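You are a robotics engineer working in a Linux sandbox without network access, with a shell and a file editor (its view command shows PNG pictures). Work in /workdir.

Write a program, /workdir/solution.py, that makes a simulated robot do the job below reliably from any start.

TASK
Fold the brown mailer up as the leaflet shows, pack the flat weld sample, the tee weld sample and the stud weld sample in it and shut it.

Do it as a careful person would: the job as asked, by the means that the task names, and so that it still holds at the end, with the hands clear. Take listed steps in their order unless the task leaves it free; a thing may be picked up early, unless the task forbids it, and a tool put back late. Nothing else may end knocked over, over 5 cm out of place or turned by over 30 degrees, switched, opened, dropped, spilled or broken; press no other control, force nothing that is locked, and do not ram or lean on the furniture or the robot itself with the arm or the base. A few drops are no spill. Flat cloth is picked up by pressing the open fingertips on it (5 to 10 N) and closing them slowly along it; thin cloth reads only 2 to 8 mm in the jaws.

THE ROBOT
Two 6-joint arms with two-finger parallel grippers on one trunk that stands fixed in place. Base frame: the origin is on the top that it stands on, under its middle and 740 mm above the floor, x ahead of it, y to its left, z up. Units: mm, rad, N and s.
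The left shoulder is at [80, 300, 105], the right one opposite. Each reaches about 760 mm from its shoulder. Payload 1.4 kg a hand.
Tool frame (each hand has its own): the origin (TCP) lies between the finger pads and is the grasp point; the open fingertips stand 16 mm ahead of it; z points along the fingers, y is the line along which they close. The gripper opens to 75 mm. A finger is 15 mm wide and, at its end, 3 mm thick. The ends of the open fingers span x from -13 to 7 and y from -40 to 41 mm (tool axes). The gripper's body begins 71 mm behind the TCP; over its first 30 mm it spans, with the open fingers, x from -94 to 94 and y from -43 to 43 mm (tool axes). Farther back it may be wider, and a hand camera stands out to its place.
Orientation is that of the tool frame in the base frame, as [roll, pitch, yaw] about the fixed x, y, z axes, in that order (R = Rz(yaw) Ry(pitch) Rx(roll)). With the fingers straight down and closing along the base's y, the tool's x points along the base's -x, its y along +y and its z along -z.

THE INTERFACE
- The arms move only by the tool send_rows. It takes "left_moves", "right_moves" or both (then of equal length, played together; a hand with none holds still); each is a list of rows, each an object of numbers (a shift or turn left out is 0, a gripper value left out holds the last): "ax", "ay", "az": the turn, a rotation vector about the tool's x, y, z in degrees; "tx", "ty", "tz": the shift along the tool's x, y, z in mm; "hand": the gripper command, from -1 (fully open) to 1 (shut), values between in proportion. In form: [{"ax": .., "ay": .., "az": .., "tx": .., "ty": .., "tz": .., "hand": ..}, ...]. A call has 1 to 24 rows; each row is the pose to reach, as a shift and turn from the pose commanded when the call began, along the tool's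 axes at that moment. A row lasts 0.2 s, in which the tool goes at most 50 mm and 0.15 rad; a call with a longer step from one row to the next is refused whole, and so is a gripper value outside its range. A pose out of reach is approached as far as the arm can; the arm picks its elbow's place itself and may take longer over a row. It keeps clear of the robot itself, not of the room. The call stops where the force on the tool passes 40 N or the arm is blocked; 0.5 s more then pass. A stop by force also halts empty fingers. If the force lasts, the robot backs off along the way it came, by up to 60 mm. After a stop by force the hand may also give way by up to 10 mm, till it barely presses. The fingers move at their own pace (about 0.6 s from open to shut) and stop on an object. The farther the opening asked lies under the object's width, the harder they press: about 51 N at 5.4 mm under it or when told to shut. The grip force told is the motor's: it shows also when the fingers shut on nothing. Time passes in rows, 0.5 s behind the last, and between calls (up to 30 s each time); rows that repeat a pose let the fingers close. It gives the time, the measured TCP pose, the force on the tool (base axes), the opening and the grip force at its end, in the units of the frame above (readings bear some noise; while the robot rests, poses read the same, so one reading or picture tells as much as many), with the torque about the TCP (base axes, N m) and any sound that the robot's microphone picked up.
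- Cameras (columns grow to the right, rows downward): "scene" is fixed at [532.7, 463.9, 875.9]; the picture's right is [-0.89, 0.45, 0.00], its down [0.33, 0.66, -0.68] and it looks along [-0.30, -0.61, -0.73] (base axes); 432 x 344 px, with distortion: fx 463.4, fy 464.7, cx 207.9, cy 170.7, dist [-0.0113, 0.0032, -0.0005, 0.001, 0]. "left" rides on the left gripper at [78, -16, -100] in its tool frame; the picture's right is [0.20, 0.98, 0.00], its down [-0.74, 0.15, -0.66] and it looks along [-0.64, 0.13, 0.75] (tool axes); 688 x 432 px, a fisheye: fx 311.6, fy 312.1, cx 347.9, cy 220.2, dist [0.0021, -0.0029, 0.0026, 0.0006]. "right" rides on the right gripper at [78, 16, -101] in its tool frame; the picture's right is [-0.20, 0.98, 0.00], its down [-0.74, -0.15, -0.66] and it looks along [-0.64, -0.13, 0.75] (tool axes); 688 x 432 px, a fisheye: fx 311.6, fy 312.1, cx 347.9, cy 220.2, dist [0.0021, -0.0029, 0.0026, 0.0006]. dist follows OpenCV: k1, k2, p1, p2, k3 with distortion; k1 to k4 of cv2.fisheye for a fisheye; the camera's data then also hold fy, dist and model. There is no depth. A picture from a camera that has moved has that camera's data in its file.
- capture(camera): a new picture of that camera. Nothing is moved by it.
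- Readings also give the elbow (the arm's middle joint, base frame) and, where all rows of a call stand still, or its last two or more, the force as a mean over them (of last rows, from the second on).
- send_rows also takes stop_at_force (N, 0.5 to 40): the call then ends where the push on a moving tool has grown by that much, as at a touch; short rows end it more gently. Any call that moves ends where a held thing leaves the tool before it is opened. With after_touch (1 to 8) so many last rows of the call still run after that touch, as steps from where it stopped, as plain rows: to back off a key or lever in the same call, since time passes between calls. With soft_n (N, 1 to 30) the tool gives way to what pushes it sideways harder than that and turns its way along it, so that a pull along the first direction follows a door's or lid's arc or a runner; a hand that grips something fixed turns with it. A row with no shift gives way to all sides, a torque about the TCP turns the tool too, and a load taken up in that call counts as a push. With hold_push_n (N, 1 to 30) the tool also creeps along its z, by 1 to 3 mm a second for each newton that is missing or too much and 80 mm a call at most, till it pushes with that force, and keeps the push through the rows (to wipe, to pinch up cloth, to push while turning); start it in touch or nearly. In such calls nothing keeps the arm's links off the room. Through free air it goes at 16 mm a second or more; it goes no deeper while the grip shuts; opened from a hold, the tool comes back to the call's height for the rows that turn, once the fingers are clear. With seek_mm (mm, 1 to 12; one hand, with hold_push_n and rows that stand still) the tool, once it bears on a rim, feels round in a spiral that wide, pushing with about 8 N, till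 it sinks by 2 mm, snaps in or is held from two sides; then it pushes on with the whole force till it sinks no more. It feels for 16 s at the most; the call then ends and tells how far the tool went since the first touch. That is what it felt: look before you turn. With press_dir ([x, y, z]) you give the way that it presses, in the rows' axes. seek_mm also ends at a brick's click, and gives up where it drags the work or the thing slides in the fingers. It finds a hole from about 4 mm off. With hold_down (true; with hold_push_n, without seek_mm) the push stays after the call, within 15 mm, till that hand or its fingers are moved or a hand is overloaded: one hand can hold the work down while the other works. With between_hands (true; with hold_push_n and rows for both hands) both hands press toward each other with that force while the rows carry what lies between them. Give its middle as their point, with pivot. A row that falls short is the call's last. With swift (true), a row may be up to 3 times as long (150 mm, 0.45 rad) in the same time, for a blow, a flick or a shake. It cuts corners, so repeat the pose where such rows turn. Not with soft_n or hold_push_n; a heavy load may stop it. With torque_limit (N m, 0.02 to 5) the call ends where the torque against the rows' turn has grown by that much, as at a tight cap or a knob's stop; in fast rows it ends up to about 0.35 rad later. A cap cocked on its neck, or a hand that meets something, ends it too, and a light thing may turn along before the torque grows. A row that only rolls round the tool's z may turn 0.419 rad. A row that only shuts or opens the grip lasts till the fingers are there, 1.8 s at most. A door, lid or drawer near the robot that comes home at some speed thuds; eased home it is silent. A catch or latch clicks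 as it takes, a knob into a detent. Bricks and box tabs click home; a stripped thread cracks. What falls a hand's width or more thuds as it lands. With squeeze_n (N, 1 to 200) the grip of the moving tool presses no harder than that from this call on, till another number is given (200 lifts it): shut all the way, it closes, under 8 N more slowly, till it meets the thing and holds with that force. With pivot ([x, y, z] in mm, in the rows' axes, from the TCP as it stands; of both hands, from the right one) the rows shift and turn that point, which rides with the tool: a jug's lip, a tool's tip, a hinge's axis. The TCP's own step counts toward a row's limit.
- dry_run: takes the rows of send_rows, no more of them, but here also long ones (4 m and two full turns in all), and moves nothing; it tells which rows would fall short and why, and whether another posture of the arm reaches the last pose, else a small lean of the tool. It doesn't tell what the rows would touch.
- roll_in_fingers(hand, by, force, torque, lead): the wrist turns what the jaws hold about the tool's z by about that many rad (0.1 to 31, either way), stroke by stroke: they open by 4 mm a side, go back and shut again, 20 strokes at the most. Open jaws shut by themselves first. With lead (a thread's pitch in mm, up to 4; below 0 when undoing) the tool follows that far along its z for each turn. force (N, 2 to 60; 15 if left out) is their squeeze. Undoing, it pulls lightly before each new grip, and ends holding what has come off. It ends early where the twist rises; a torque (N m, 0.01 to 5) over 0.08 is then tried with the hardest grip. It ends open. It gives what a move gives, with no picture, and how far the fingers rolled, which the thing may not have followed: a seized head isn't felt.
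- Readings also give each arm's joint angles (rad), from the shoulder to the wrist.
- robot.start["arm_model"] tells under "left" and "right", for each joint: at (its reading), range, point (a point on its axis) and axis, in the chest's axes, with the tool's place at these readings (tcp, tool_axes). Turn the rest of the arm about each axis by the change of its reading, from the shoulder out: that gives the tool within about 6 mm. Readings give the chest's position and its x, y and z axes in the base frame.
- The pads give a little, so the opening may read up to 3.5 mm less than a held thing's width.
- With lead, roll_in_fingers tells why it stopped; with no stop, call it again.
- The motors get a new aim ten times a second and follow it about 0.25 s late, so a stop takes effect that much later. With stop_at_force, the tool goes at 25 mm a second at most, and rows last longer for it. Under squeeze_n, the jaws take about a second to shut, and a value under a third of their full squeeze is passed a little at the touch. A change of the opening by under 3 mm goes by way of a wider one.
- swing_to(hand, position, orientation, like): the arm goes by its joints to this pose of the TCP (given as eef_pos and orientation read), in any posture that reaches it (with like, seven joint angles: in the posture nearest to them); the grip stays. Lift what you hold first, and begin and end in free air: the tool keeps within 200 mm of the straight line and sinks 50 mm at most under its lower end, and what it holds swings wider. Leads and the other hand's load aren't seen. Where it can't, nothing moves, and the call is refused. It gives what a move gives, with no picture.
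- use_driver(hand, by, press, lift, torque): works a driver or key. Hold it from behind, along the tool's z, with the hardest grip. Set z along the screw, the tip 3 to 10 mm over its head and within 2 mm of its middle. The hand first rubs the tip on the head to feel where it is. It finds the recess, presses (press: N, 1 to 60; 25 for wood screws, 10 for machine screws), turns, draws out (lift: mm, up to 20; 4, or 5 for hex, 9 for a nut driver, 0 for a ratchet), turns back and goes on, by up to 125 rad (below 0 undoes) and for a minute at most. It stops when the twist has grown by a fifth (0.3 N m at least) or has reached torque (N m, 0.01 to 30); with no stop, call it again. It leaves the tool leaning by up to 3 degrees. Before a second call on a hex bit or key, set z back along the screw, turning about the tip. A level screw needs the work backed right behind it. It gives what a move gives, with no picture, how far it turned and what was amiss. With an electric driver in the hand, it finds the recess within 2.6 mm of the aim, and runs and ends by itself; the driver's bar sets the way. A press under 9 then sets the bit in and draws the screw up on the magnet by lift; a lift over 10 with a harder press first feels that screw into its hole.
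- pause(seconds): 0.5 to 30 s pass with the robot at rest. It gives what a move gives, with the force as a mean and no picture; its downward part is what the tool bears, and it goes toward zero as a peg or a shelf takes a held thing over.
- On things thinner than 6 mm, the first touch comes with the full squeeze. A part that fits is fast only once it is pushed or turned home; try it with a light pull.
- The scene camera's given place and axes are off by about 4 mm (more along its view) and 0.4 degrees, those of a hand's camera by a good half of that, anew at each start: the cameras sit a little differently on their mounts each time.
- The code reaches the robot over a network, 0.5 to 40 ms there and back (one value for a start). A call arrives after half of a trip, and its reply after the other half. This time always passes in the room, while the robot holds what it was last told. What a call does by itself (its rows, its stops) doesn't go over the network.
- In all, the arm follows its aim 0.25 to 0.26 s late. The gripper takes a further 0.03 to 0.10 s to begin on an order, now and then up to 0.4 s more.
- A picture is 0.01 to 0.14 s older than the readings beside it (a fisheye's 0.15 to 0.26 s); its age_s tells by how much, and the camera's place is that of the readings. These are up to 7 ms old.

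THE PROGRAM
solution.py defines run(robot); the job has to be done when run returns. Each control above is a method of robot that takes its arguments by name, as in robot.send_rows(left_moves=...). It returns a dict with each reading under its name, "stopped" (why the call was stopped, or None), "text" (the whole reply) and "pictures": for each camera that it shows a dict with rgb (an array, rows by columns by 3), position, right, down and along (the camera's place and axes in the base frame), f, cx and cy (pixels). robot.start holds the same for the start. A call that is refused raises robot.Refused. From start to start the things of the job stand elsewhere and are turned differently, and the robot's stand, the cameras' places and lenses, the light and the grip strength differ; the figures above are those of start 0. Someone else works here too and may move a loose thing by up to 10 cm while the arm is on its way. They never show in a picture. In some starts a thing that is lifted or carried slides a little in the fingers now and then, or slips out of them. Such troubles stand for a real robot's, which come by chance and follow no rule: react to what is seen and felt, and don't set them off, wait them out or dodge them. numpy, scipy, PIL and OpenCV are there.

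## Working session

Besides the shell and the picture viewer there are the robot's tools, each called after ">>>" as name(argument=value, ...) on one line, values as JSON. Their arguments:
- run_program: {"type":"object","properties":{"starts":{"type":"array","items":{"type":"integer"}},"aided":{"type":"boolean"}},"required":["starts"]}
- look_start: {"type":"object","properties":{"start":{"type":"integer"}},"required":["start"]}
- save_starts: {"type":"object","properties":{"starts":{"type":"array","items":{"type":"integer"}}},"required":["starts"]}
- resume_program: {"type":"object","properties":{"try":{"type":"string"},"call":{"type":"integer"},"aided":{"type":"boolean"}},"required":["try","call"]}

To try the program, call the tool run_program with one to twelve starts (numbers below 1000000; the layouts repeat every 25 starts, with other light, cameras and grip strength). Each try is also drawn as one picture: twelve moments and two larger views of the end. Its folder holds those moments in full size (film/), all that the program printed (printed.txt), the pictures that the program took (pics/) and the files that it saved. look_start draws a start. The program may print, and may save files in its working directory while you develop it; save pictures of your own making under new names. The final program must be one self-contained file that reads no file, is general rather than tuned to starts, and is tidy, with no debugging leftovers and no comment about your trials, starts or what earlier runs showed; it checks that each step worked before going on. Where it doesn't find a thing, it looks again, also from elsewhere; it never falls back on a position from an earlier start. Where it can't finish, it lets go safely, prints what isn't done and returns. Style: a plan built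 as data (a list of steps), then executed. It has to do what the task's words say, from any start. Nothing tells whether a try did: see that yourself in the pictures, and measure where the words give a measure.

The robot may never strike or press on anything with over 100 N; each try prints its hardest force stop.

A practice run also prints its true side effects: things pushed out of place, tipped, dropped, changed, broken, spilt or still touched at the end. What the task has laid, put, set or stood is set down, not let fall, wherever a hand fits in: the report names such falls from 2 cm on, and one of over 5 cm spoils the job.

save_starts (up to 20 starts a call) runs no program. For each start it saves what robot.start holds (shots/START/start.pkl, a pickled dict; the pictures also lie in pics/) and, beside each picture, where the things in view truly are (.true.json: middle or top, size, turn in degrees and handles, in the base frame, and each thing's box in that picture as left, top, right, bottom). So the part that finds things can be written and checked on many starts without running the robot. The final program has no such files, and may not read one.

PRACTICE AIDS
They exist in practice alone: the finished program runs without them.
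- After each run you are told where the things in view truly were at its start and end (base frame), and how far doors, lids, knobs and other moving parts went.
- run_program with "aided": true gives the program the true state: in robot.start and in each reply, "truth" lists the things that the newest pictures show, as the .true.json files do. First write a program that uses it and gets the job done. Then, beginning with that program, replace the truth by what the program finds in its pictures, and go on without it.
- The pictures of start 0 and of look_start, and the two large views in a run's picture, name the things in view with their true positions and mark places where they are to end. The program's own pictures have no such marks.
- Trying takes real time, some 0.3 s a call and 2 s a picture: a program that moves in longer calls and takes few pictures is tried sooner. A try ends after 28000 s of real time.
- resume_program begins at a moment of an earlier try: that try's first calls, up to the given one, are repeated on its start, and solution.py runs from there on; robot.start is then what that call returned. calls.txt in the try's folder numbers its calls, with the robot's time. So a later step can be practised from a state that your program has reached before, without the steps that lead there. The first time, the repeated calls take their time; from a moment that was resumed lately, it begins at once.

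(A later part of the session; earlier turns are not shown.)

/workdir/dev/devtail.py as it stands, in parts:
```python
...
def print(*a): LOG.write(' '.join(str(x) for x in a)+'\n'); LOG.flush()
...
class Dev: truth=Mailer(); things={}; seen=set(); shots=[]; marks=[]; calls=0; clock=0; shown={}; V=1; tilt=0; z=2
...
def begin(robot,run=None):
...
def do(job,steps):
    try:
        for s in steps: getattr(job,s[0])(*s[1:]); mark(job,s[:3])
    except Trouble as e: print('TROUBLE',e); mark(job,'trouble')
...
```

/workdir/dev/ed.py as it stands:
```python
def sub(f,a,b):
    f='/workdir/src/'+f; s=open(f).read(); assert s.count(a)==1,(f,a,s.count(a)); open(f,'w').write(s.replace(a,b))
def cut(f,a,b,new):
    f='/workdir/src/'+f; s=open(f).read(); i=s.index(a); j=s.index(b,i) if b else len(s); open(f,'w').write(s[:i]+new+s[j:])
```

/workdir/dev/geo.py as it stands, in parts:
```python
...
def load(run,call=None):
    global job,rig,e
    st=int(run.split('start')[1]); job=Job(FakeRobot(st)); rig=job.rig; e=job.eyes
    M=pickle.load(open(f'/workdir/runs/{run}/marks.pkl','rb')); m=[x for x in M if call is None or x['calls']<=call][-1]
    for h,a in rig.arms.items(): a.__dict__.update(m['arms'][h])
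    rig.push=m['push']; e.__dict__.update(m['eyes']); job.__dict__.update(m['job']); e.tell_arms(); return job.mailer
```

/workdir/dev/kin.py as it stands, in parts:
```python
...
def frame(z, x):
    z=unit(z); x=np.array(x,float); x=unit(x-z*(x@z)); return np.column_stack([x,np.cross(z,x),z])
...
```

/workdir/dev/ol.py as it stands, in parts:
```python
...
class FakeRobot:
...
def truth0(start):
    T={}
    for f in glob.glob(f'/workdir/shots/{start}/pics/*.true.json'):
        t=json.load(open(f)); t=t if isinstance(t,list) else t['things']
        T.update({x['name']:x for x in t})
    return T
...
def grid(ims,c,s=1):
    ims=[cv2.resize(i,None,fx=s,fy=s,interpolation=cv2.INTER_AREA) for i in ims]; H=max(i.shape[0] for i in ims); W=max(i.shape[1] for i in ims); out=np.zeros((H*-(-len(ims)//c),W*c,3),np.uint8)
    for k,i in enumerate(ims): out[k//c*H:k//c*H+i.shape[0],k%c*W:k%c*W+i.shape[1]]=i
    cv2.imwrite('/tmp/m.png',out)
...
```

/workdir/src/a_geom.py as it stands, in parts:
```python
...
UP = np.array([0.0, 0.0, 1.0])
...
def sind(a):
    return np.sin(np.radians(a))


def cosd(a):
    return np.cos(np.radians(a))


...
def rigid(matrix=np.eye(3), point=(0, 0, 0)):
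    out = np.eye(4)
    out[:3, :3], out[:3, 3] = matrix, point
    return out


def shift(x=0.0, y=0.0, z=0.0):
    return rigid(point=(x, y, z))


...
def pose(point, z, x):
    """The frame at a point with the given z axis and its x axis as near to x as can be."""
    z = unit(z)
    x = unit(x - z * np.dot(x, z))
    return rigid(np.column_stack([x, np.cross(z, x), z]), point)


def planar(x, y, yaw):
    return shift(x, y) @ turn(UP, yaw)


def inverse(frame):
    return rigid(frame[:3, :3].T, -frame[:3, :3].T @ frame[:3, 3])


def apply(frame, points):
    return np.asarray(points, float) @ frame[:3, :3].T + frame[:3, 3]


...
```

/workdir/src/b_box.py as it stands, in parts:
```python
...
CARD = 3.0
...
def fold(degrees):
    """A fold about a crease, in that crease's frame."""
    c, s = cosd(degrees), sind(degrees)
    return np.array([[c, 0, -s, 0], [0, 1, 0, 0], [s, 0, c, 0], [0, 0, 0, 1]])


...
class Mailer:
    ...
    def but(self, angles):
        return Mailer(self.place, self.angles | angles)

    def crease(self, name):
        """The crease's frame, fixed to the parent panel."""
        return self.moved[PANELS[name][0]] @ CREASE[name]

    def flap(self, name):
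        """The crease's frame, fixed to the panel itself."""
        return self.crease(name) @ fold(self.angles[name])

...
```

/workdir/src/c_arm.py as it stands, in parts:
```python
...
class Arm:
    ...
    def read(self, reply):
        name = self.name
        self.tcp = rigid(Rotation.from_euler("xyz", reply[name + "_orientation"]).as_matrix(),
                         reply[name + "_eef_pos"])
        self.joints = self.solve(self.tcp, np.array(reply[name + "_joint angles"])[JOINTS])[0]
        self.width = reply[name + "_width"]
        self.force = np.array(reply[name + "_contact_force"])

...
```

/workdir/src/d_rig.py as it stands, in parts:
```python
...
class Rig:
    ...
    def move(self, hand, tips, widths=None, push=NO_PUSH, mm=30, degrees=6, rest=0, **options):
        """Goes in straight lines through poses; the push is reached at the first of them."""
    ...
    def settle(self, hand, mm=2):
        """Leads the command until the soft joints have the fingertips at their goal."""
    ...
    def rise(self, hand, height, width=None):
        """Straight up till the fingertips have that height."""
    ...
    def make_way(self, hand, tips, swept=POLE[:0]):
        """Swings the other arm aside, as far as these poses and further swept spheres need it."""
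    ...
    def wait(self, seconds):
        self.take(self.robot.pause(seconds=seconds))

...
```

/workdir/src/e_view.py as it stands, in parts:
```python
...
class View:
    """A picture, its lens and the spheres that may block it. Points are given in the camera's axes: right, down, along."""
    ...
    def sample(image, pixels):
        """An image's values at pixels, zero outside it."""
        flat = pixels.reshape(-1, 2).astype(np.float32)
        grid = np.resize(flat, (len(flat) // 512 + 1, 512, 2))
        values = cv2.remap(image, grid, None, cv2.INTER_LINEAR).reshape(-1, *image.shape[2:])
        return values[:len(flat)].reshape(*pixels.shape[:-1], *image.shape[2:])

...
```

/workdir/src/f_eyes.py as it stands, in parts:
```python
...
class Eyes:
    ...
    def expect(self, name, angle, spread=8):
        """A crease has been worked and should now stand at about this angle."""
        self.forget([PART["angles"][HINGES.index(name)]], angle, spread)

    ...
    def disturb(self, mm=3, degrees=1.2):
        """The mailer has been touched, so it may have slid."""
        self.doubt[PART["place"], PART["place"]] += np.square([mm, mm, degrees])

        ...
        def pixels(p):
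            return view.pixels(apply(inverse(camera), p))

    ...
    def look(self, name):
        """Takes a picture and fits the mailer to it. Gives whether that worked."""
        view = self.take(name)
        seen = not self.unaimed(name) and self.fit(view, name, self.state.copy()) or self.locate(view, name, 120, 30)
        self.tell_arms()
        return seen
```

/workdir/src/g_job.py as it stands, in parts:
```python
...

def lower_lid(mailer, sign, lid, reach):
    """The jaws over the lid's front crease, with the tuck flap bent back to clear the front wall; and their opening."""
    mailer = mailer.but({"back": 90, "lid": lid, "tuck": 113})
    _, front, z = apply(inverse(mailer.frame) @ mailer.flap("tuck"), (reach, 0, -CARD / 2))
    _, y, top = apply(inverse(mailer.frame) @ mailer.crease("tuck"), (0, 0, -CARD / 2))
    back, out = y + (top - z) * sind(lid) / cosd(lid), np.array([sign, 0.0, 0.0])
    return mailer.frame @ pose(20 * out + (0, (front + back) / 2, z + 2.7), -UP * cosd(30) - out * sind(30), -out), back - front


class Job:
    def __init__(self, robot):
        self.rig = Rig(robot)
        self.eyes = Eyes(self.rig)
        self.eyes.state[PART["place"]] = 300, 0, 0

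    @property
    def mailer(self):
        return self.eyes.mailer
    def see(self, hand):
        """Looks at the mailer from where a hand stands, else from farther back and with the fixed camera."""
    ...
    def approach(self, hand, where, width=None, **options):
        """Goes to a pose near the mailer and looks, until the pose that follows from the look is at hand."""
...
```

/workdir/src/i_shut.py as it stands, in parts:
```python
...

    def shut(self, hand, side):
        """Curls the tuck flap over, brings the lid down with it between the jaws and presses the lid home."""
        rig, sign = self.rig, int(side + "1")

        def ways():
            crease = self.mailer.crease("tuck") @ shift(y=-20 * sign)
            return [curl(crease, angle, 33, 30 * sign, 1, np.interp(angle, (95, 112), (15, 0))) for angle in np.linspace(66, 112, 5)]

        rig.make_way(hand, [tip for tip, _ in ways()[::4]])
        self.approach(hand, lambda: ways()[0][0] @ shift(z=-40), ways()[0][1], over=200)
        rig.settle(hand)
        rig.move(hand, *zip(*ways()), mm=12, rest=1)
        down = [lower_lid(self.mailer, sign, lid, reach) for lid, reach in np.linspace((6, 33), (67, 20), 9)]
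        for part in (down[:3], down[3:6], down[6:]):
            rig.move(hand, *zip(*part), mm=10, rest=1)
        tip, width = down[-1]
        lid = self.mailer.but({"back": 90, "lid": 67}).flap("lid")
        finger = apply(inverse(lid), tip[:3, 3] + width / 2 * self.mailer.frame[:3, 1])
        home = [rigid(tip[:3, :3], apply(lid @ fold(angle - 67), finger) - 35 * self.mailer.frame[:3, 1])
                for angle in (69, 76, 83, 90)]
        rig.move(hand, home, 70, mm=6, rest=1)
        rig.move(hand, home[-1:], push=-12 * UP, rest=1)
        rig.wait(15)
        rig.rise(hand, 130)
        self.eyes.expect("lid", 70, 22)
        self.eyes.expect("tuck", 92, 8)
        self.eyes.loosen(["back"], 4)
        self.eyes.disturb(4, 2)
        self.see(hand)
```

```bash
cd /workdir; python3 - <<'E'
exec(open('dev/ed.py').read())
cut('g_job.py','def lower_lid','class Job','''def over_lid(mailer, sign, back, lid, tuck, reach):
    """The jaws over the lid's front crease, one fingertip on the tuck flap and one on the lid; and their opening."""
    mailer = mailer.but({"back": back, "lid": lid, "tuck": tuck})
    _, front, z = apply(inverse(mailer.frame) @ mailer.flap("tuck"), (reach, 0, -CARD / 2))
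    _, y, top = apply(inverse(mailer.frame) @ mailer.crease("tuck"), (0, 0, -CARD / 2))
    rear = y + max(0, (top - z) * np.tan(np.radians(back + lid - 90))) + np.interp(tuck, (95, 112), (15, 0))
    out = np.array([sign, 0.0, 0.0])
    point = 20 * out + (0, (front + rear) / 2, z + 2.7)
    return mailer.frame @ pose(point, -UP * cosd(30) - out * sind(30), -out), rear - front


''')
cut('i_shut.py','    def shut',None,'''    def shut(self, hand, side):
        """Curls the tuck flap over, brings the lid down with it between the jaws and presses the lid home."""
        rig, sign = self.rig, int(side + "1")

        def curling():
            back, lid, tuck = (self.mailer.angles[name] for name in ("back", "lid", "tuck"))
            return [over_lid(self.mailer, sign, back, *angles, 33)
                    for angles in np.linspace((lid, min(tuck, 100) - 9), (min(lid, 44), 114), 6)]

        rig.make_way(hand, [tip for tip, _ in curling()[::5]])
        self.approach(hand, lambda: curling()[0][0] @ shift(z=-40), curling()[0][1], over=curling()[0][0][2, 3] + 25)
        rig.settle(hand)
        rig.move(hand, *zip(*curling()), mm=12, rest=1)
        first = np.clip(self.mailer.angles["lid"], 6, 44)
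        down = [over_lid(self.mailer, sign, 90, lid, 114, np.interp(lid, (44, 71), (33, 18)))
                for lid in np.linspace(first, 71, 9)]
        for part in (down[:3], down[3:6], down[6:]):
            rig.move(hand, *zip(*part), push=-4 * UP, mm=10, rest=1)
        rig.settle(hand)
        tip, width = down[-1]
        lid = self.mailer.but({"back": 90, "lid": 71}).flap("lid")
        finger = apply(inverse(lid), tip[:3, 3] + width / 2 * self.mailer.frame[:3, 1])
        home = [rigid(tip[:3, :3], apply(lid @ fold(angle - 71), finger) - 37 * self.mailer.frame[:3, 1])
                for angle in (74, 79, 84, 90)]
        rig.move(hand, home, 74, push=-8 * UP, mm=6, rest=1)
        rig.move(hand, home[-1:], push=-18 * UP, rest=1)
        rig.wait(15)
        rig.rise(hand, 130)
        self.eyes.expect("back", 91, 1)
        self.eyes.expect("lid", 70, 22)
        self.eyes.expect("tuck", 85, 15)
        self.eyes.disturb(4, 2)
        self.see(hand)
''')
E
cat > /tmp/e1.py <<'E'
def run(robot):
    job=begin(robot,'057_start15'); Dev.V=2
    do(job,[('shut','right','+')])
    job.rig.wait(20); job.eyes.look('scene')
E
dev/mk2 < /tmp/e1.py; dev/fake2 15 057_start15 774 | tail -3
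```

```text
786 ('shut', 'right', '+') t=1388 pics=2 {'gap': 264, 'pole': 147, 'table': 58, 'short': 0}
```

>>> resume_program(try="057_start15", call=774, aided=true)

```text
start 15: the program ran to its end; ended at 1416 s after 20 calls; force stops 0; side effects: none; picture: runs/058_start15/film.png
truly, at the start (base frame, mm): brown mailer middle [292.0, 229.0, 2.0], turned 105.0 degrees; flat weld sample middle [313.0, 585.0, 9.0], turned 17.0 degrees; brown mailer inside top [288.0, 228.0, 3.0], turned 105.0 degrees; tee weld sample middle [203.0, 625.0, 9.0], turned -74.0 degrees; stud weld sample middle [-4.0, 506.0, 11.0], turned -16.0 degrees; brown mailer front wall middle [371.0, 251.0, 2.0], turned to 0.0 degrees (shut 90.0, open 0.0); brown mailer right front ear middle [342.0, 354.0, 2.0], turned to -0.0 degrees (shut 90.0, open 0.0); brown mailer right outer wall middle [261.0, 344.0, 2.0], turned to -0.0 degrees (shut 90.0, open 0.0); brown mailer left front ear middle [398.0, 147.0, 2.0], turned to -0.0 degrees (shut 90.0, open 0.0); brown mailer right wall top middle [252.0, 377.0, 2.0], turned to -0.0 degrees (shut 90.0, open 0.0); brown mailer right inner wall middle [243.0, 408.0, 2.0], turned to -0.0 degrees (shut 90.0, open 0.0); brown mailer left outer wall middle [324.0, 114.0, 2.0], turned to -0.0 degrees (shut 90.0, open 0.0); brown mailer back wall middle [213.0, 207.0, 2.0], turned to -0.0 degrees (shut 90.0, open 0.0); brown mailer right back ear middle [186.0, 312.0, 2.0], turned to 0.0 degrees (shut 90.0, open 0.0); brown mailer left wall top middle [333.0, 82.0, 2.0], turned to -0.0 degrees (shut 90.0, open 0.0); brown mailer left back ear middle [243.0, 104.0, 2.0], turned to 0.0 degrees (shut 90.0, open 0.0)
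truly, at the end (base frame, mm): brown mailer middle [245.0, -4.0, 1.0], turned -73.0 degrees; flat weld sample middle [272.0, 4.0, 12.0], turned -71.0 degrees; brown mailer tuck flap middle [210.0, -15.0, 117.0], turned to 71.7 degrees (shut 90.0, open 0.0); brown mailer lid middle [267.0, 3.0, 96.0], turned to 54.4 degrees (shut 90.0, open 0.0); brown mailer right lid wing middle [275.0, -76.0, 80.0], turned to 87.9 degrees (shut 90.0, open 0.0); brown mailer right wall top middle [270.0, -85.0, 63.0], turned to 82.1 degrees (shut 90.0, open 0.0); brown mailer left lid wing middle [229.0, 73.0, 80.0], turned to 88.0 degrees (shut 90.0, open 0.0); brown mailer right outer wall middle [271.0, -88.0, 32.0], turned to 89.6 degrees (shut 90.0, open 0.0); brown mailer back wall middle [298.0, 13.0, 32.0], turned to 82.4 degrees (shut 90.0, open 0.0); brown mailer left wall top middle [219.0, 77.0, 63.0], turned to 80.6 degrees (shut 90.0, open 0.0); brown mailer left outer wall middle [218.0, 81.0, 32.0], turned to 89.6 degrees (shut 90.0, open 0.0); brown mailer left back ear middle [251.0, 87.0, 33.0], turned to 89.4 degrees (shut 90.0, open 0.0)
truly, parts that move: brown mailer front wall turns from 90 (shut) to 0 (open) degrees: 0 at the start, 0 to 90.7 on the way, 90.7 at the end; brown mailer right front ear turns from 90 (shut) to 0 (open) degrees: -0 at the start, -0 to 89.4 on the way, 89.4 at the end; brown mailer right outer wall turns from 90 (shut) to 0 (open) degrees: -0 at the start, -0 to 89.6 on the way, 89.6 at the end; brown mailer left front ear turns from 90 (shut) to 0 (open) degrees: -0 at the start, -0 to -0 on the way, -0 at the end; brown mailer right wall top turns from 90 (shut) to 0 (open) degrees: -0 at the start, -0 to 82.6 on the way,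 82.1 at the end; brown mailer right inner wall turns from 90 (shut) to 0 (open) degrees: -0 at the start, -0 to 97 on the way, 97 at the end; brown mailer left outer wall turns from 90 (shut) to 0 (open) degrees: -0 at the start, -0 to 89.6 on the way, 89.6 at the end; brown mailer back wall turns from 90 (shut) to 0 (open) degrees: -0 at the start, -0 to 91.3 on the way, 82.4 at the end
```

```bash
cd /workdir; dev/s 50 | cut -c1-150
```

```text
--- 058_start15
775 r 39,-30,146 e 2,-1,-1 F 1,4,3 w64.7 
777 look r 89/109 d 1,1,0 
778 r 19,-11,103 e 0,-5,1 F -1,-3,2 w46.9 back=84 lid=62 tuck=83 
779 r 19,-11,100 e 2,-6,-3 F 0,-3,2 w45.2 lid=68 
780 r 19,-13,90 e 4,-6,-3 F 0,3,3 w49.2 lid=77 tuck=75 
781 r 19,-13,79 e 3,-6,-2 F 1,2,7 w57.1 lid=86 tuck=60 
782 r 19,-13,79 e 3,-5,-3 F 2,-5,2 w57.1 
783 r 19,-13,79 e 3,-4,-3 F 3,-7,2 w57.4 
784 r 19,-13,79 e 2,-4,-2 F 3,-3,2 w57.4 
785 r 19,-26,66 e 0,9,4 F 7,-2,16 w74.9 
786 r 19,-26,66 e 1,7,0 F 2,-1,18 w74.9 tuck=58 
787 wait lid=88
788 r 19,-26,74 e -3,11,4 F 0,0,-2 w74.2 lid=80 tuck=70 
789 r 19,-26,130 e -3,5,1 F 1,0,-2 w74.2 lid=54 
791 look r 79/135 d -2,4,0 front:88/91 back:91/82 tuck:81/72 
== 791 ('shut', 'right', '+') t=1394
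794 look s FAILED 52/77 d -2,4,0 back:91/82 tuck:81/72 
```

```bash
cd /workdir; sed -i 's/057_start15/056_start15/' /tmp/e1.py; dev/mk2 < /tmp/e1.py; dev/fake2 15 056_start15 751 | tail -3
```

```text
765 ('shut', 'right', '+') t=1348 pics=2 {'gap': 168, 'pole': 86, 'table': 58, 'short': 0}
```

>>> resume_program(try="056_start15", call=751, aided=true)

```text
start 15: the program ran to its end; ended at 1375 s after 23 calls; force stops 0; side effects: none; picture: runs/059_start15/film.png
truly, at the start (base frame, mm): brown mailer middle [292.0, 229.0, 2.0], turned 105.0 degrees; flat weld sample middle [313.0, 585.0, 9.0], turned 17.0 degrees; brown mailer inside top [288.0, 228.0, 3.0], turned 105.0 degrees; tee weld sample middle [203.0, 625.0, 9.0], turned -74.0 degrees; stud weld sample middle [-4.0, 506.0, 11.0], turned -16.0 degrees; brown mailer front wall middle [371.0, 251.0, 2.0], turned to 0.0 degrees (shut 90.0, open 0.0); brown mailer right front ear middle [342.0, 354.0, 2.0], turned to -0.0 degrees (shut 90.0, open 0.0); brown mailer right outer wall middle [261.0, 344.0, 2.0], turned to -0.0 degrees (shut 90.0, open 0.0); brown mailer left front ear middle [398.0, 147.0, 2.0], turned to -0.0 degrees (shut 90.0, open 0.0); brown mailer right wall top middle [252.0, 377.0, 2.0], turned to -0.0 degrees (shut 90.0, open 0.0); brown mailer right inner wall middle [243.0, 408.0, 2.0], turned to -0.0 degrees (shut 90.0, open 0.0); brown mailer left outer wall middle [324.0, 114.0, 2.0], turned to -0.0 degrees (shut 90.0, open 0.0); brown mailer back wall middle [213.0, 207.0, 2.0], turned to -0.0 degrees (shut 90.0, open 0.0); brown mailer right back ear middle [186.0, 312.0, 2.0], turned to 0.0 degrees (shut 90.0, open 0.0); brown mailer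 left wall top middle [333.0, 82.0, 2.0], turned to -0.0 degrees (shut 90.0, open 0.0); brown mailer left back ear middle [243.0, 104.0, 2.0], turned to 0.0 degrees (shut 90.0, open 0.0)
truly, at the end (base frame, mm): brown mailer middle [244.0, -4.0, 1.0], turned -73.0 degrees; flat weld sample middle [272.0, 3.0, 12.0], turned -71.0 degrees; brown mailer lid middle [247.0, -3.0, 60.0], turned to 93.6 degrees (shut 90.0, open 0.0); brown mailer right wall top middle [270.0, -85.0, 63.0], turned to 82.2 degrees (shut 90.0, open 0.0); brown mailer tuck flap middle [199.0, -18.0, 31.0], turned to 85.7 degrees (shut 90.0, open 0.0); brown mailer front wall middle [195.0, -20.0, 32.0], turned to 88.7 degrees (shut 90.0, open 0.0); brown mailer right lid wing middle [271.0, -77.0, 38.0], turned to 89.0 degrees (shut 90.0, open 0.0); brown mailer right inner wall middle [269.0, -82.0, 34.0], turned to 97.0 degrees (shut 90.0, open 0.0); brown mailer right outer wall middle [271.0, -89.0, 32.0], turned to 89.6 degrees (shut 90.0, open 0.0); brown mailer back wall middle [294.0, 11.0, 32.0], turned to 89.1 degrees (shut 90.0, open 0.0); brown mailer left wall top middle [219.0, 77.0, 63.0], turned to 80.6 degrees (shut 90.0, open 0.0); brown mailer left lid wing middle [225.0, 71.0, 38.0], turned to 89.0 degrees (shut 90.0, open 0.0); brown mailer left inner wall middle [220.0, 74.0, 34.0], turned to 98.6 degrees (shut 90.0, open 0.0); brown mailer left outer wall middle [218.0, 80.0, 32.0], turned to 89.6 degrees (shut 90.0, open 0.0); brown mailer left back ear middle [247.0, 86.0, 31.0], turned to 89.4 degrees (shut 90.0, open 0.0)
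truly, parts that move: brown mailer front wall turns from 90 (shut) to 0 (open) degrees: 0 at the start, 0 to 89.1 on the way, 88.7 at the end; brown mailer right front ear turns from 90 (shut) to 0 (open) degrees: -0 at the start, -0 to 89.4 on the way, 89.4 at the end; brown mailer right outer wall turns from 90 (shut) to 0 (open) degrees: -0 at the start, -0 to 89.6 on the way, 89.6 at the end; brown mailer left front ear turns from 90 (shut) to 0 (open) degrees: -0 at the start, -0 to -0 on the way, -0 at the end; brown mailer right wall top turns from 90 (shut) to 0 (open) degrees: -0 at the start, -0 to 82.6 on the way, 82.2 at the end; brown mailer right inner wall turns from 90 (shut) to 0 (open) degrees: -0 at the start, -0 to 97 on the way, 97 at the end; brown mailer left outer wall turns from 90 (shut) to 0 (open) degrees: -0 at the start, -0 to 89.6 on the way, 89.6 at the end; brown mailer back wall turns from 90 (shut) to 0 (open) degrees: -0 at the start, -0 to 91.3 on the way, 89.1 at the end
```

```bash
cd /workdir; dev/s 50 | cut -c1-150
```

```text
--- 059_start15
752 r 23,-53,207 e 0,1,0 F 1,1,-3 w50.5 
754 r 35,73,216 e 2,-2,-1 F 0,2,1 w46.5 
756 look r 91/102 d -2,0,0 
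757 r 35,73,216 e 0,0,-1 F 0,2,1 w46.5 
758 r 19,62,156 e -1,-3,2 F 2,7,4 w34.0 tuck=113 
759 r 19,6,134 e 0,0,0 F 0,2,4 w38.0 back=91 lid=20 
760 r 19,-12,104 e -1,0,0 F 2,4,6 w45.2 lid=45 wing+=88 
761 r 19,-16,79 e -1,-3,1 F 2,0,7 w56.8 lid=70 tuck=103 
762 r 19,-16,79 e 0,-3,-1 F 1,-3,6 w56.8 lid=73 
763 r 19,-16,79 e 0,-2,-1 F 3,-6,4 w56.8 
764 r 19,-16,79 e 0,-2,0 F 0,3,5 w56.8 
765 r 19,-28,66 e 2,8,-2 F -1,2,6 w73.9 back=89 lid=91 tuck=88 
766 r 19,-28,66 e 4,6,-6 F -3,2,12 w73.9 lid=94 tuck=86 
768 r 19,-28,74 e 0,7,-2 F 0,0,-3 w73.9 
769 r 19,-28,130 e -1,7,-1 F -2,-1,-2 w73.9 
771 look r 193/232 d 3,1,0 lid:86/94 tuck:78/86 
== 771 ('shut', 'right', '+') t=1353
774 look s 91/98 d 3,1,0 lid:87/94 tuck:78/86 
```

```bash
cd /workdir; dev/mont 2 1 runs/059_start15/pics/*right.png runs/059_start15/pics/*scene.png; ls runs/059_start15/pics/
```

```text
830_right.json
830_right.png
845_right.json
845_right.png
848_scene.json
848_scene.png
```

View /tmp/m.png

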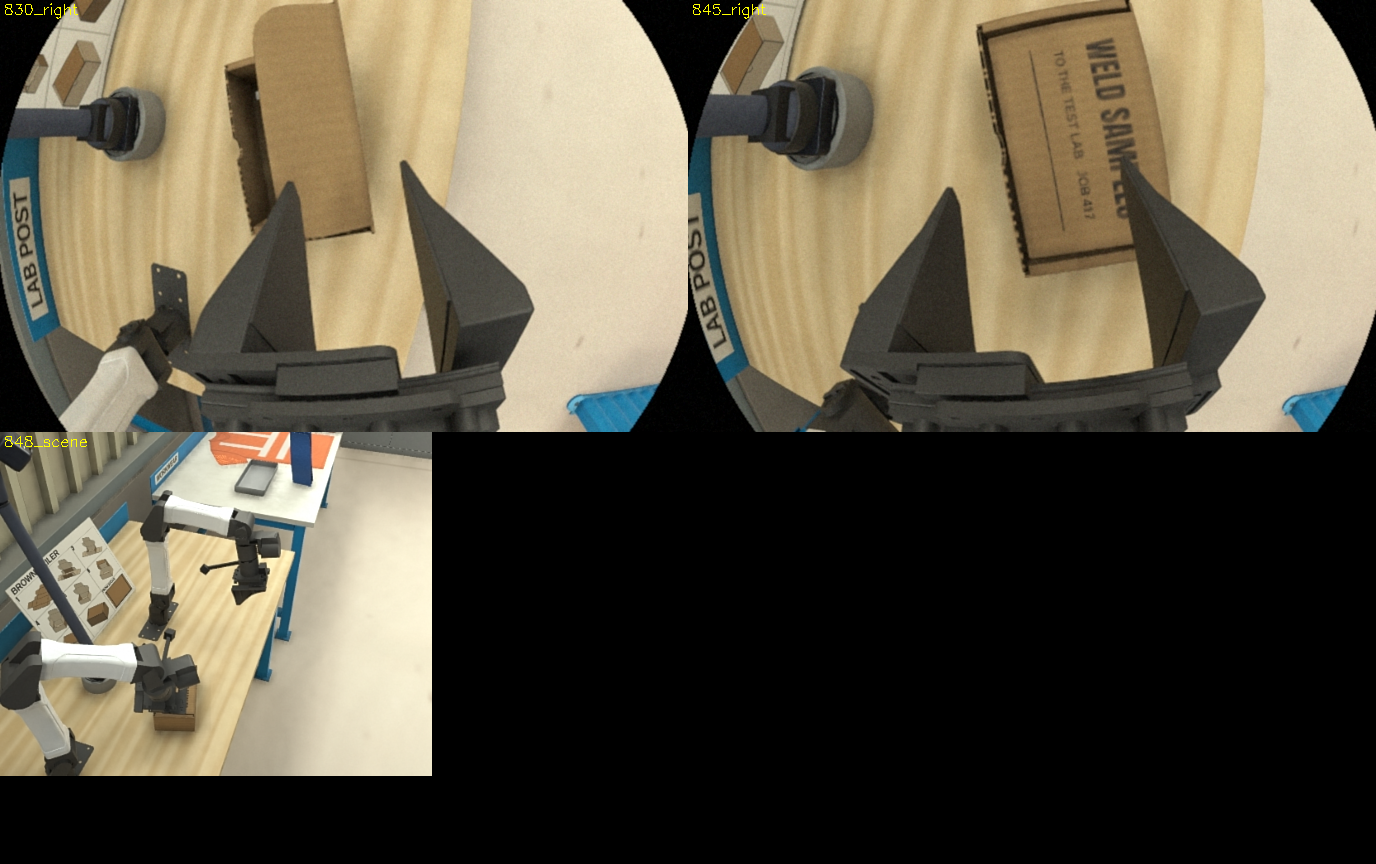

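```bash
cd /workdir; python3 - <<'E'
exec(open('dev/ol.py').read())
for s in range(25):
    T=truth0(s); m=T['brown mailer']; out='%2d M%4d,%4d,%4d '%(s,*m['centre'][:2],m['yaw'])
    M=inverse(planar(*m['centre'][:2],m['yaw']))
    for n in('flat','tee','stud'):
        t=T.get(n+' weld sample')
        if not t: out+='| %s ???'%n; continue
        c=np.array(t['centre']); vis=''.join(k[0] for k in('scene','left','right') if any(x['name']==t['name'] for x in (lambda j:j if isinstance(j,list) else j['things'])(json.load(open(glob.glob(f'/workdir/shots/{s}/pics/*{k}.true.json')[0])))))
        out+='| %s %4d,%4d z%d y%4d %-3s m(%4d,%4d) '%(n[0],c[0],c[1],t['foot_top_z'][0],t['yaw'],vis,*apply(M,c)[:2])
    print(out)
E
dev/mont 4 0.9 $(for s in 0 1 3 4 9 11 12 17 18 22 23 24; do ls shots/$s/pics/*scene.png; done)
```

```text
 0 M 191,-166,  71 | f  189,  89 z0 y 157 slr m( 240,  84) | t    8, 102 z0 y  55 slr m( 193, 260) | s  315,   6 z-2 y  55 slr m( 202, -61) 
 1 M 223,-222,  63 | f  294,  95 z0 y -63 slr m( 314,  80) | t  208,  31 z0 y 153 slr m( 218, 128) | s   87, -75 z3 y  94 slr m(  69, 187) 
 2 M 173,-106, 110 | f  211, 122 z0 y   7 slr m( 201,-113) | t  225, 212 z0 y-174 slr m( 281,-157) | s   87,  85 z3 y  52 slr m( 208,  15) 
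 3 M 223, -50,  75 | f  326, 233 z0 y  83 slr m( 300, -26) | t  134, 122 z0 y-169 slr m( 143, 130) | s   -3, 135 z0 y 159 slr m( 120, 266) 
 4 M 256,-234, 125 | f  335, 131 z0 y-151 slr m( 253,-274) | t  156,  86 z0 y  74 slr m( 319,-101) | s  115, -10 z0 y-178 slr m( 264, -12) 
 5 M 223, 132,  87 | f  232, 581 z0 y-152 slr m( 448,  14) | tee ???| s   51, 667 z0 y 157 slr m( 525, 199) 
 6 M 192, 105,  65 | f  175, 482 z0 y-148 slr m( 334, 174) | t   56, 541 z0 y 172 slr m( 337, 307) | s  185, 382 z0 y   3 slr m( 248, 123) 
 7 M 179, 184,  84 | f   72, 652 z0 y  50 slr m( 454, 155) | t  169, 505 z0 y  -8 slr m( 318,  43) | s   65, 526 z0 y 175 slr m( 328, 149) 
 8 M 158,-103, 103 | f  208, 213 z0 y  12 slr m( 296,-119) | t  271,  70 z0 y -25 slr m( 143,-149) | s   81, 132 z-2 y 152 slr m( 246,  22) 
 9 M 243,-164,  -3 | f   37, 149 z0 y-155 slr m(-222, 301) | t  329, 241 z0 y   5 slr m(  64, 408) | s  361,  51 z0 y 167 slr m( 106, 220) 
10 M 239,-282,  84 | f  291,  41 z0 y -13 slr m( 326, -17) | t  172, 223 z0 y  66 slr m( 495, 119) | s  117, -31 z0 y -82 slr m( 236, 147) 
11 M 199,-210,  92 | f  139, 166 z0 y -70 slr m( 377,  46) | t  262, 158 z0 y 128 slr m( 365, -75) | s   -3, 146 z0 y -93 slr m( 362, 189) 
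12 M 176,-178,  82 | f  379, -15 z0 y 112 slr m( 189,-178) | t  337,  97 z0 y -83 slr m( 294,-121) | s  108,  84 z0 y-141 slr m( 249, 103) 
13 M 207, -97, 103 | f  263, 112 z0 y -64 slr m( 191,-101) | t  363,  48 z0 y  -6 slr m( 106,-184) | s  103,  72 z-2 y -91 slr m( 188,  63) 
14 M 184, -88, 101 | f  311, 157 z0 y-155 slr m( 216,-171) | t  129, 152 z0 y  97 slr m( 246,   8) | s  178,  68 z3 y -40 slr m( 154, -23) 
15 M 292, 229, 105 | f  313, 585 z0 y  17 slr m( 338,-112) | t  203, 625 z0 y -74 slr m( 405, -16) | s   -4, 506 z0 y -16 slr m( 344, 214) 
16 M 191,-135, 114 | f  260,  54 z0 y-172 slr m( 144,-139) | t  184, 138 z0 y -36 slr m( 252,-104) | s   90,  70 z0 y-135 slr m( 228,   8) 
17 M 256,-336, 120 | f  315, -97 z0 y -74 slr m( 177,-170) | t  296, 118 z0 y 104 slr m( 373,-261) | s  235,   6 z0 y -33 slr m( 306,-152) 
18 M 186,-169,  51 | f  223,  51 z0 y 174 slr m( 194, 109) | t  369, -94 z0 y -97 slr m( 173, -95) | s  336,  87 z0 y  54 slr m( 293,  44) 
19 M 250, 147, 122 | f  106, 469 z0 y   4 slr m( 349, -48) | t  166, 587 z0 y-103 slr m( 417,-161) | s  343, 540 z0 y -14 slr m( 284,-287) 
20 M 231, 130, 101 | f  166, 580 z0 y -56 slr m( 454, -22) | t  175, 396 z0 y  16 slr m( 271,   4) | s   46, 571 z0 y -84 slr m( 468,  97) 
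21 M 266,-266,  72 | f  243,  62 z0 y  38 slr m( 304, 123) | t   86, 148 z0 y -33 slr m( 338, 299) | s    7, 166 z0 y 112 slr m( 330, 379) 
22 M 252,-297, -42 | f  509,-535 z0 y-126 slr m( 350,  -4) | t  657,-259 z0 y-139 slr m( 275, 299) | s  529,-352 z0 y 116 slr m( 242, 144) 
23 M 299,-350, 119 | f  275, -51 z0 y -91 slr m( 273,-123) | t  220, 201 z0 y -36 slr m( 520,-198) | s  116,  14 z0 y 154 slr m( 407, -16) 
24 M 176, -69,  77 | f  149, 211 z0 y   2 slr m( 266,  89) | t  322,  87 z0 y 166 slr m( 184,-107) | s  203, 127 z1 y  64 slr m( 197,  17) 
```

View /tmp/m.png

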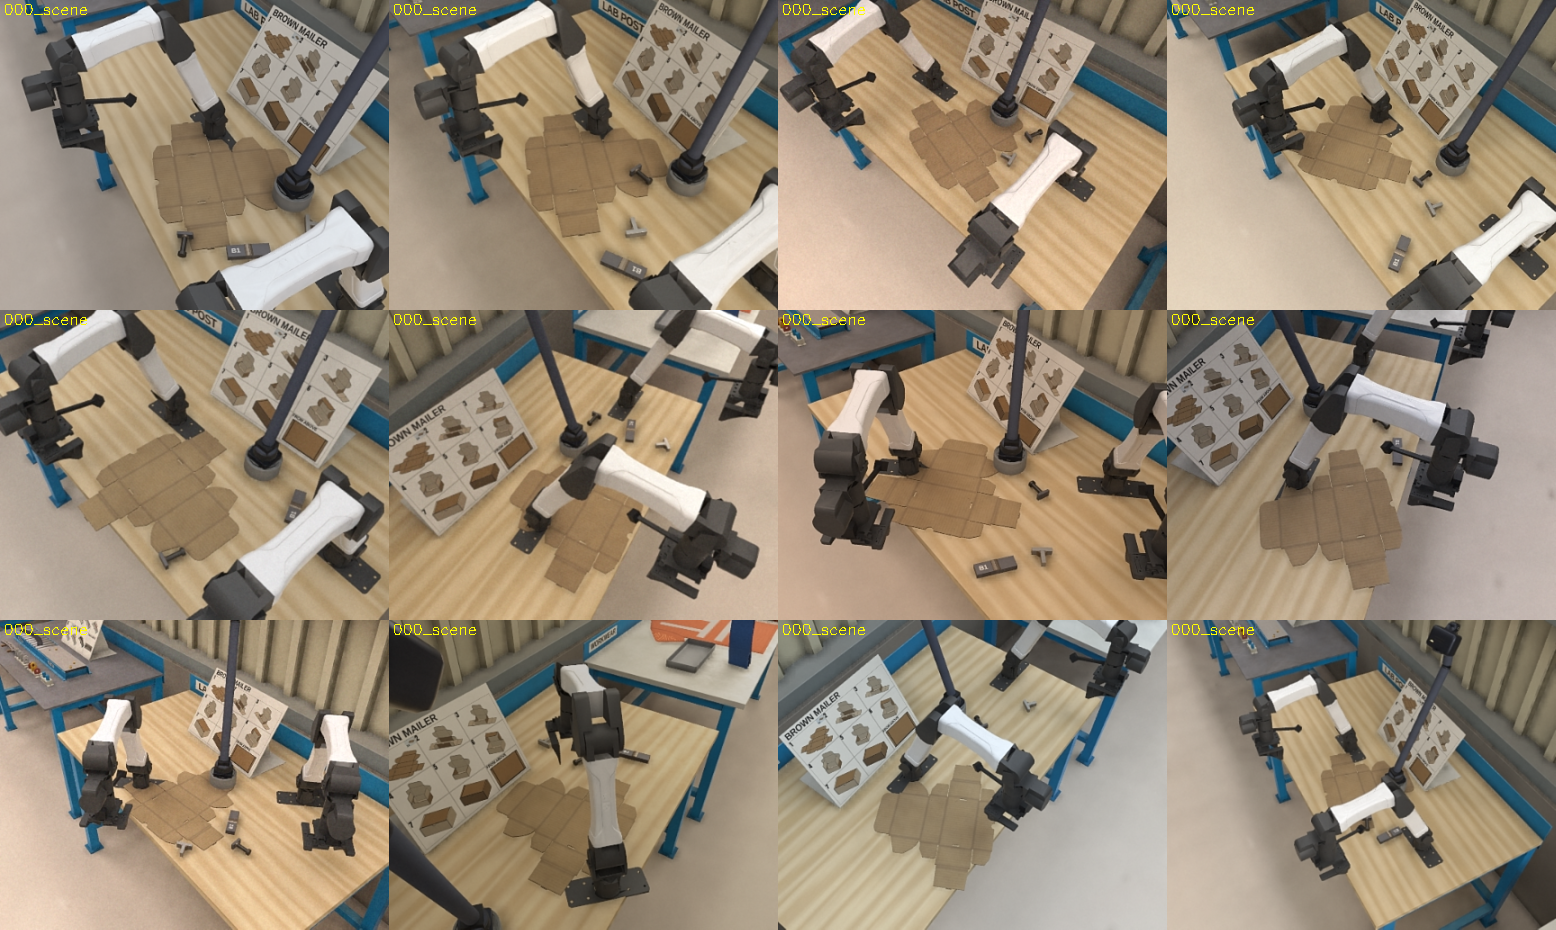

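```bash
cd /workdir; cat > /tmp/t1.py <<'E'
exec(open('/workdir/dev/ol.py').read())
def tint(rgb): 
    b=cv2.GaussianBlur(rgb,(0,0),0.8); return (b[...,0]-b[...,2])/(b[...,0]+b[...,2]+20)
ims=[]
for s in range(25):
    T=truth0(s); st=FakeRobot(s).start; m=T['brown mailer']; M=planar(*m['centre'][:2],m['yaw'])
    v=View(st['pictures']['scene']); t=tint(v.rgb)
    def at(p,im): return v.sample(im,v.pixels(apply(inverse(v.given),np.array(p,float))))
    g=np.array([(x,y,0) for x in range(-60,61,20) for y in range(-40,200,20)])
    tab=np.array([(x,y,0) for x in range(120,300,20) for y in range(-600,600,20)]); tab=tab[np.linalg.norm(tab-M[:3,3],axis=1)>290]
    a=at(tab,t); a=a[a>0.08]
    out='%2d card %.2f table %.2f/%.2f/%.2f g%3d floor %.2f'%(s,np.percentile(at(apply(M,g),t),70),*np.percentile(a,(20,50,90)),np.percentile(at(tab,v.grey),80),np.median([k for k in at([(x,y,0) for x in range(480,700,20) for y in range(-300,300,30)],t) if k]))
    for n in('flat','tee','stud'):
        k=T.get(n+' weld sample')
        if k: out+=' %s %.2f g%3d'%(n,at([k['centre']],t)[0],at([k['centre']],v.grey)[0])
    print(out)
    if s in(1,11,12,18,23,3): ims.append(cv2.applyColorMap(np.uint8(np.clip((t+.05)*700,0,255)),cv2.COLORMAP_TURBO))
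grid(ims,3,1.2)
E
python3 /tmp/t1.py
```

```text
 0 card 0.20 table 0.14/0.15/0.17 g163 floor 0.05 flat 0.09 g112 tee 0.05 g 85 stud 0.05 g 68
 1 card 0.25 table 0.19/0.20/0.23 g161 floor 0.11 flat 0.14 g121 tee 0.07 g152 stud 0.12 g 58
 2 card 0.24 table 0.18/0.19/0.21 g176 floor 0.09 flat 0.03 g235 tee 0.04 g169 stud 0.07 g 65
 3 card 0.27 table 0.20/0.21/0.24 g177 floor 0.12 flat 0.07 g 99 tee 0.18 g 60 stud 0.20 g 69
 4 card 0.24 table 0.18/0.19/0.21 g171 floor 0.10 flat 0.17 g127 tee 0.19 g130 stud 0.21 g120
 5 card 0.21 table 0.14/0.15/0.17 g158 floor 0.06 flat 0.07 g173 stud 0.11 g 87
 6 card 0.24 table 0.15/0.18/0.21 g226 floor 0.09 flat 0.12 g162 tee 0.06 g194 stud 0.12 g 78
 7 card 0.25 table 0.18/0.19/0.22 g 27 floor 0.10 flat 0.16 g 45 tee 0.08 g134 stud 0.21 g 25
 8 card 0.25 table 0.19/0.20/0.22 g184 floor 0.10 flat 0.15 g115 tee 0.00 g248 stud 0.05 g196
 9 card 0.22 table 0.16/0.17/0.19 g170 floor 0.08 flat 0.12 g102 tee 0.01 g 83 stud 0.07 g 77
10 card 0.22 table 0.15/0.16/0.19 g193 floor 0.07 flat 0.11 g113 tee 0.03 g185 stud 0.13 g 43
11 card 0.26 table 0.15/0.20/0.23 g172 floor 0.11 flat 0.15 g118 tee 0.10 g192 stud 0.15 g 66
12 card 0.29 table 0.14/0.23/0.27 g156 floor 0.15 flat 0.17 g112 tee 0.10 g135 stud 0.21 g 52
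13 card 0.27 table 0.21/0.23/0.25 g137 floor 0.12 flat 0.06 g 74 tee 0.07 g147 stud 0.12 g 65
14 card 0.21 table 0.15/0.16/0.18 g170 floor 0.06 flat 0.08 g127 tee 0.04 g140 stud 0.05 g 90
15 card 0.23 table 0.16/0.17/0.20 g187 floor 0.09 flat 0.05 g156 tee 0.15 g155 stud 0.06 g169
16 card 0.22 table 0.14/0.15/0.19 g162 floor 0.06 flat 0.14 g 31 tee 0.06 g170 stud 0.14 g 61
17 card 0.20 table 0.12/0.13/0.16 g159 floor 0.05 flat 0.00 g 25 tee -0.02 g190 stud 0.11 g 27
18 card 0.26 table 0.11/0.20/0.24 g179 floor 0.14 flat 0.14 g109 tee 0.14 g102 stud 0.19 g 76
19 card 0.24 table 0.17/0.18/0.20 g136 floor 0.10 flat 0.14 g 64 tee 0.20 g 77 stud 0.02 g 30
20 card 0.22 table 0.15/0.15/0.18 g168 floor 0.07 flat 0.09 g 94 tee 0.07 g168 stud 0.12 g 56
21 card 0.23 table 0.17/0.18/0.20 g187 floor 0.08 flat 0.12 g135 tee 0.08 g124 stud 0.09 g 65
22 card 0.26 table 0.19/0.21/0.24 g121 floor 0.16 flat 0.13 g139 tee 0.13 g 96 stud 0.14 g 81
23 card 0.17 table 0.11/0.12/0.14 g171 floor 0.02 flat -0.04 g 55 tee 0.03 g111 stud 0.09 g154
24 card 0.22 table 0.16/0.17/0.20 g169 floor 0.08 flat 0.09 g109 tee 0.03 g 58 stud 0.11 g 71
```

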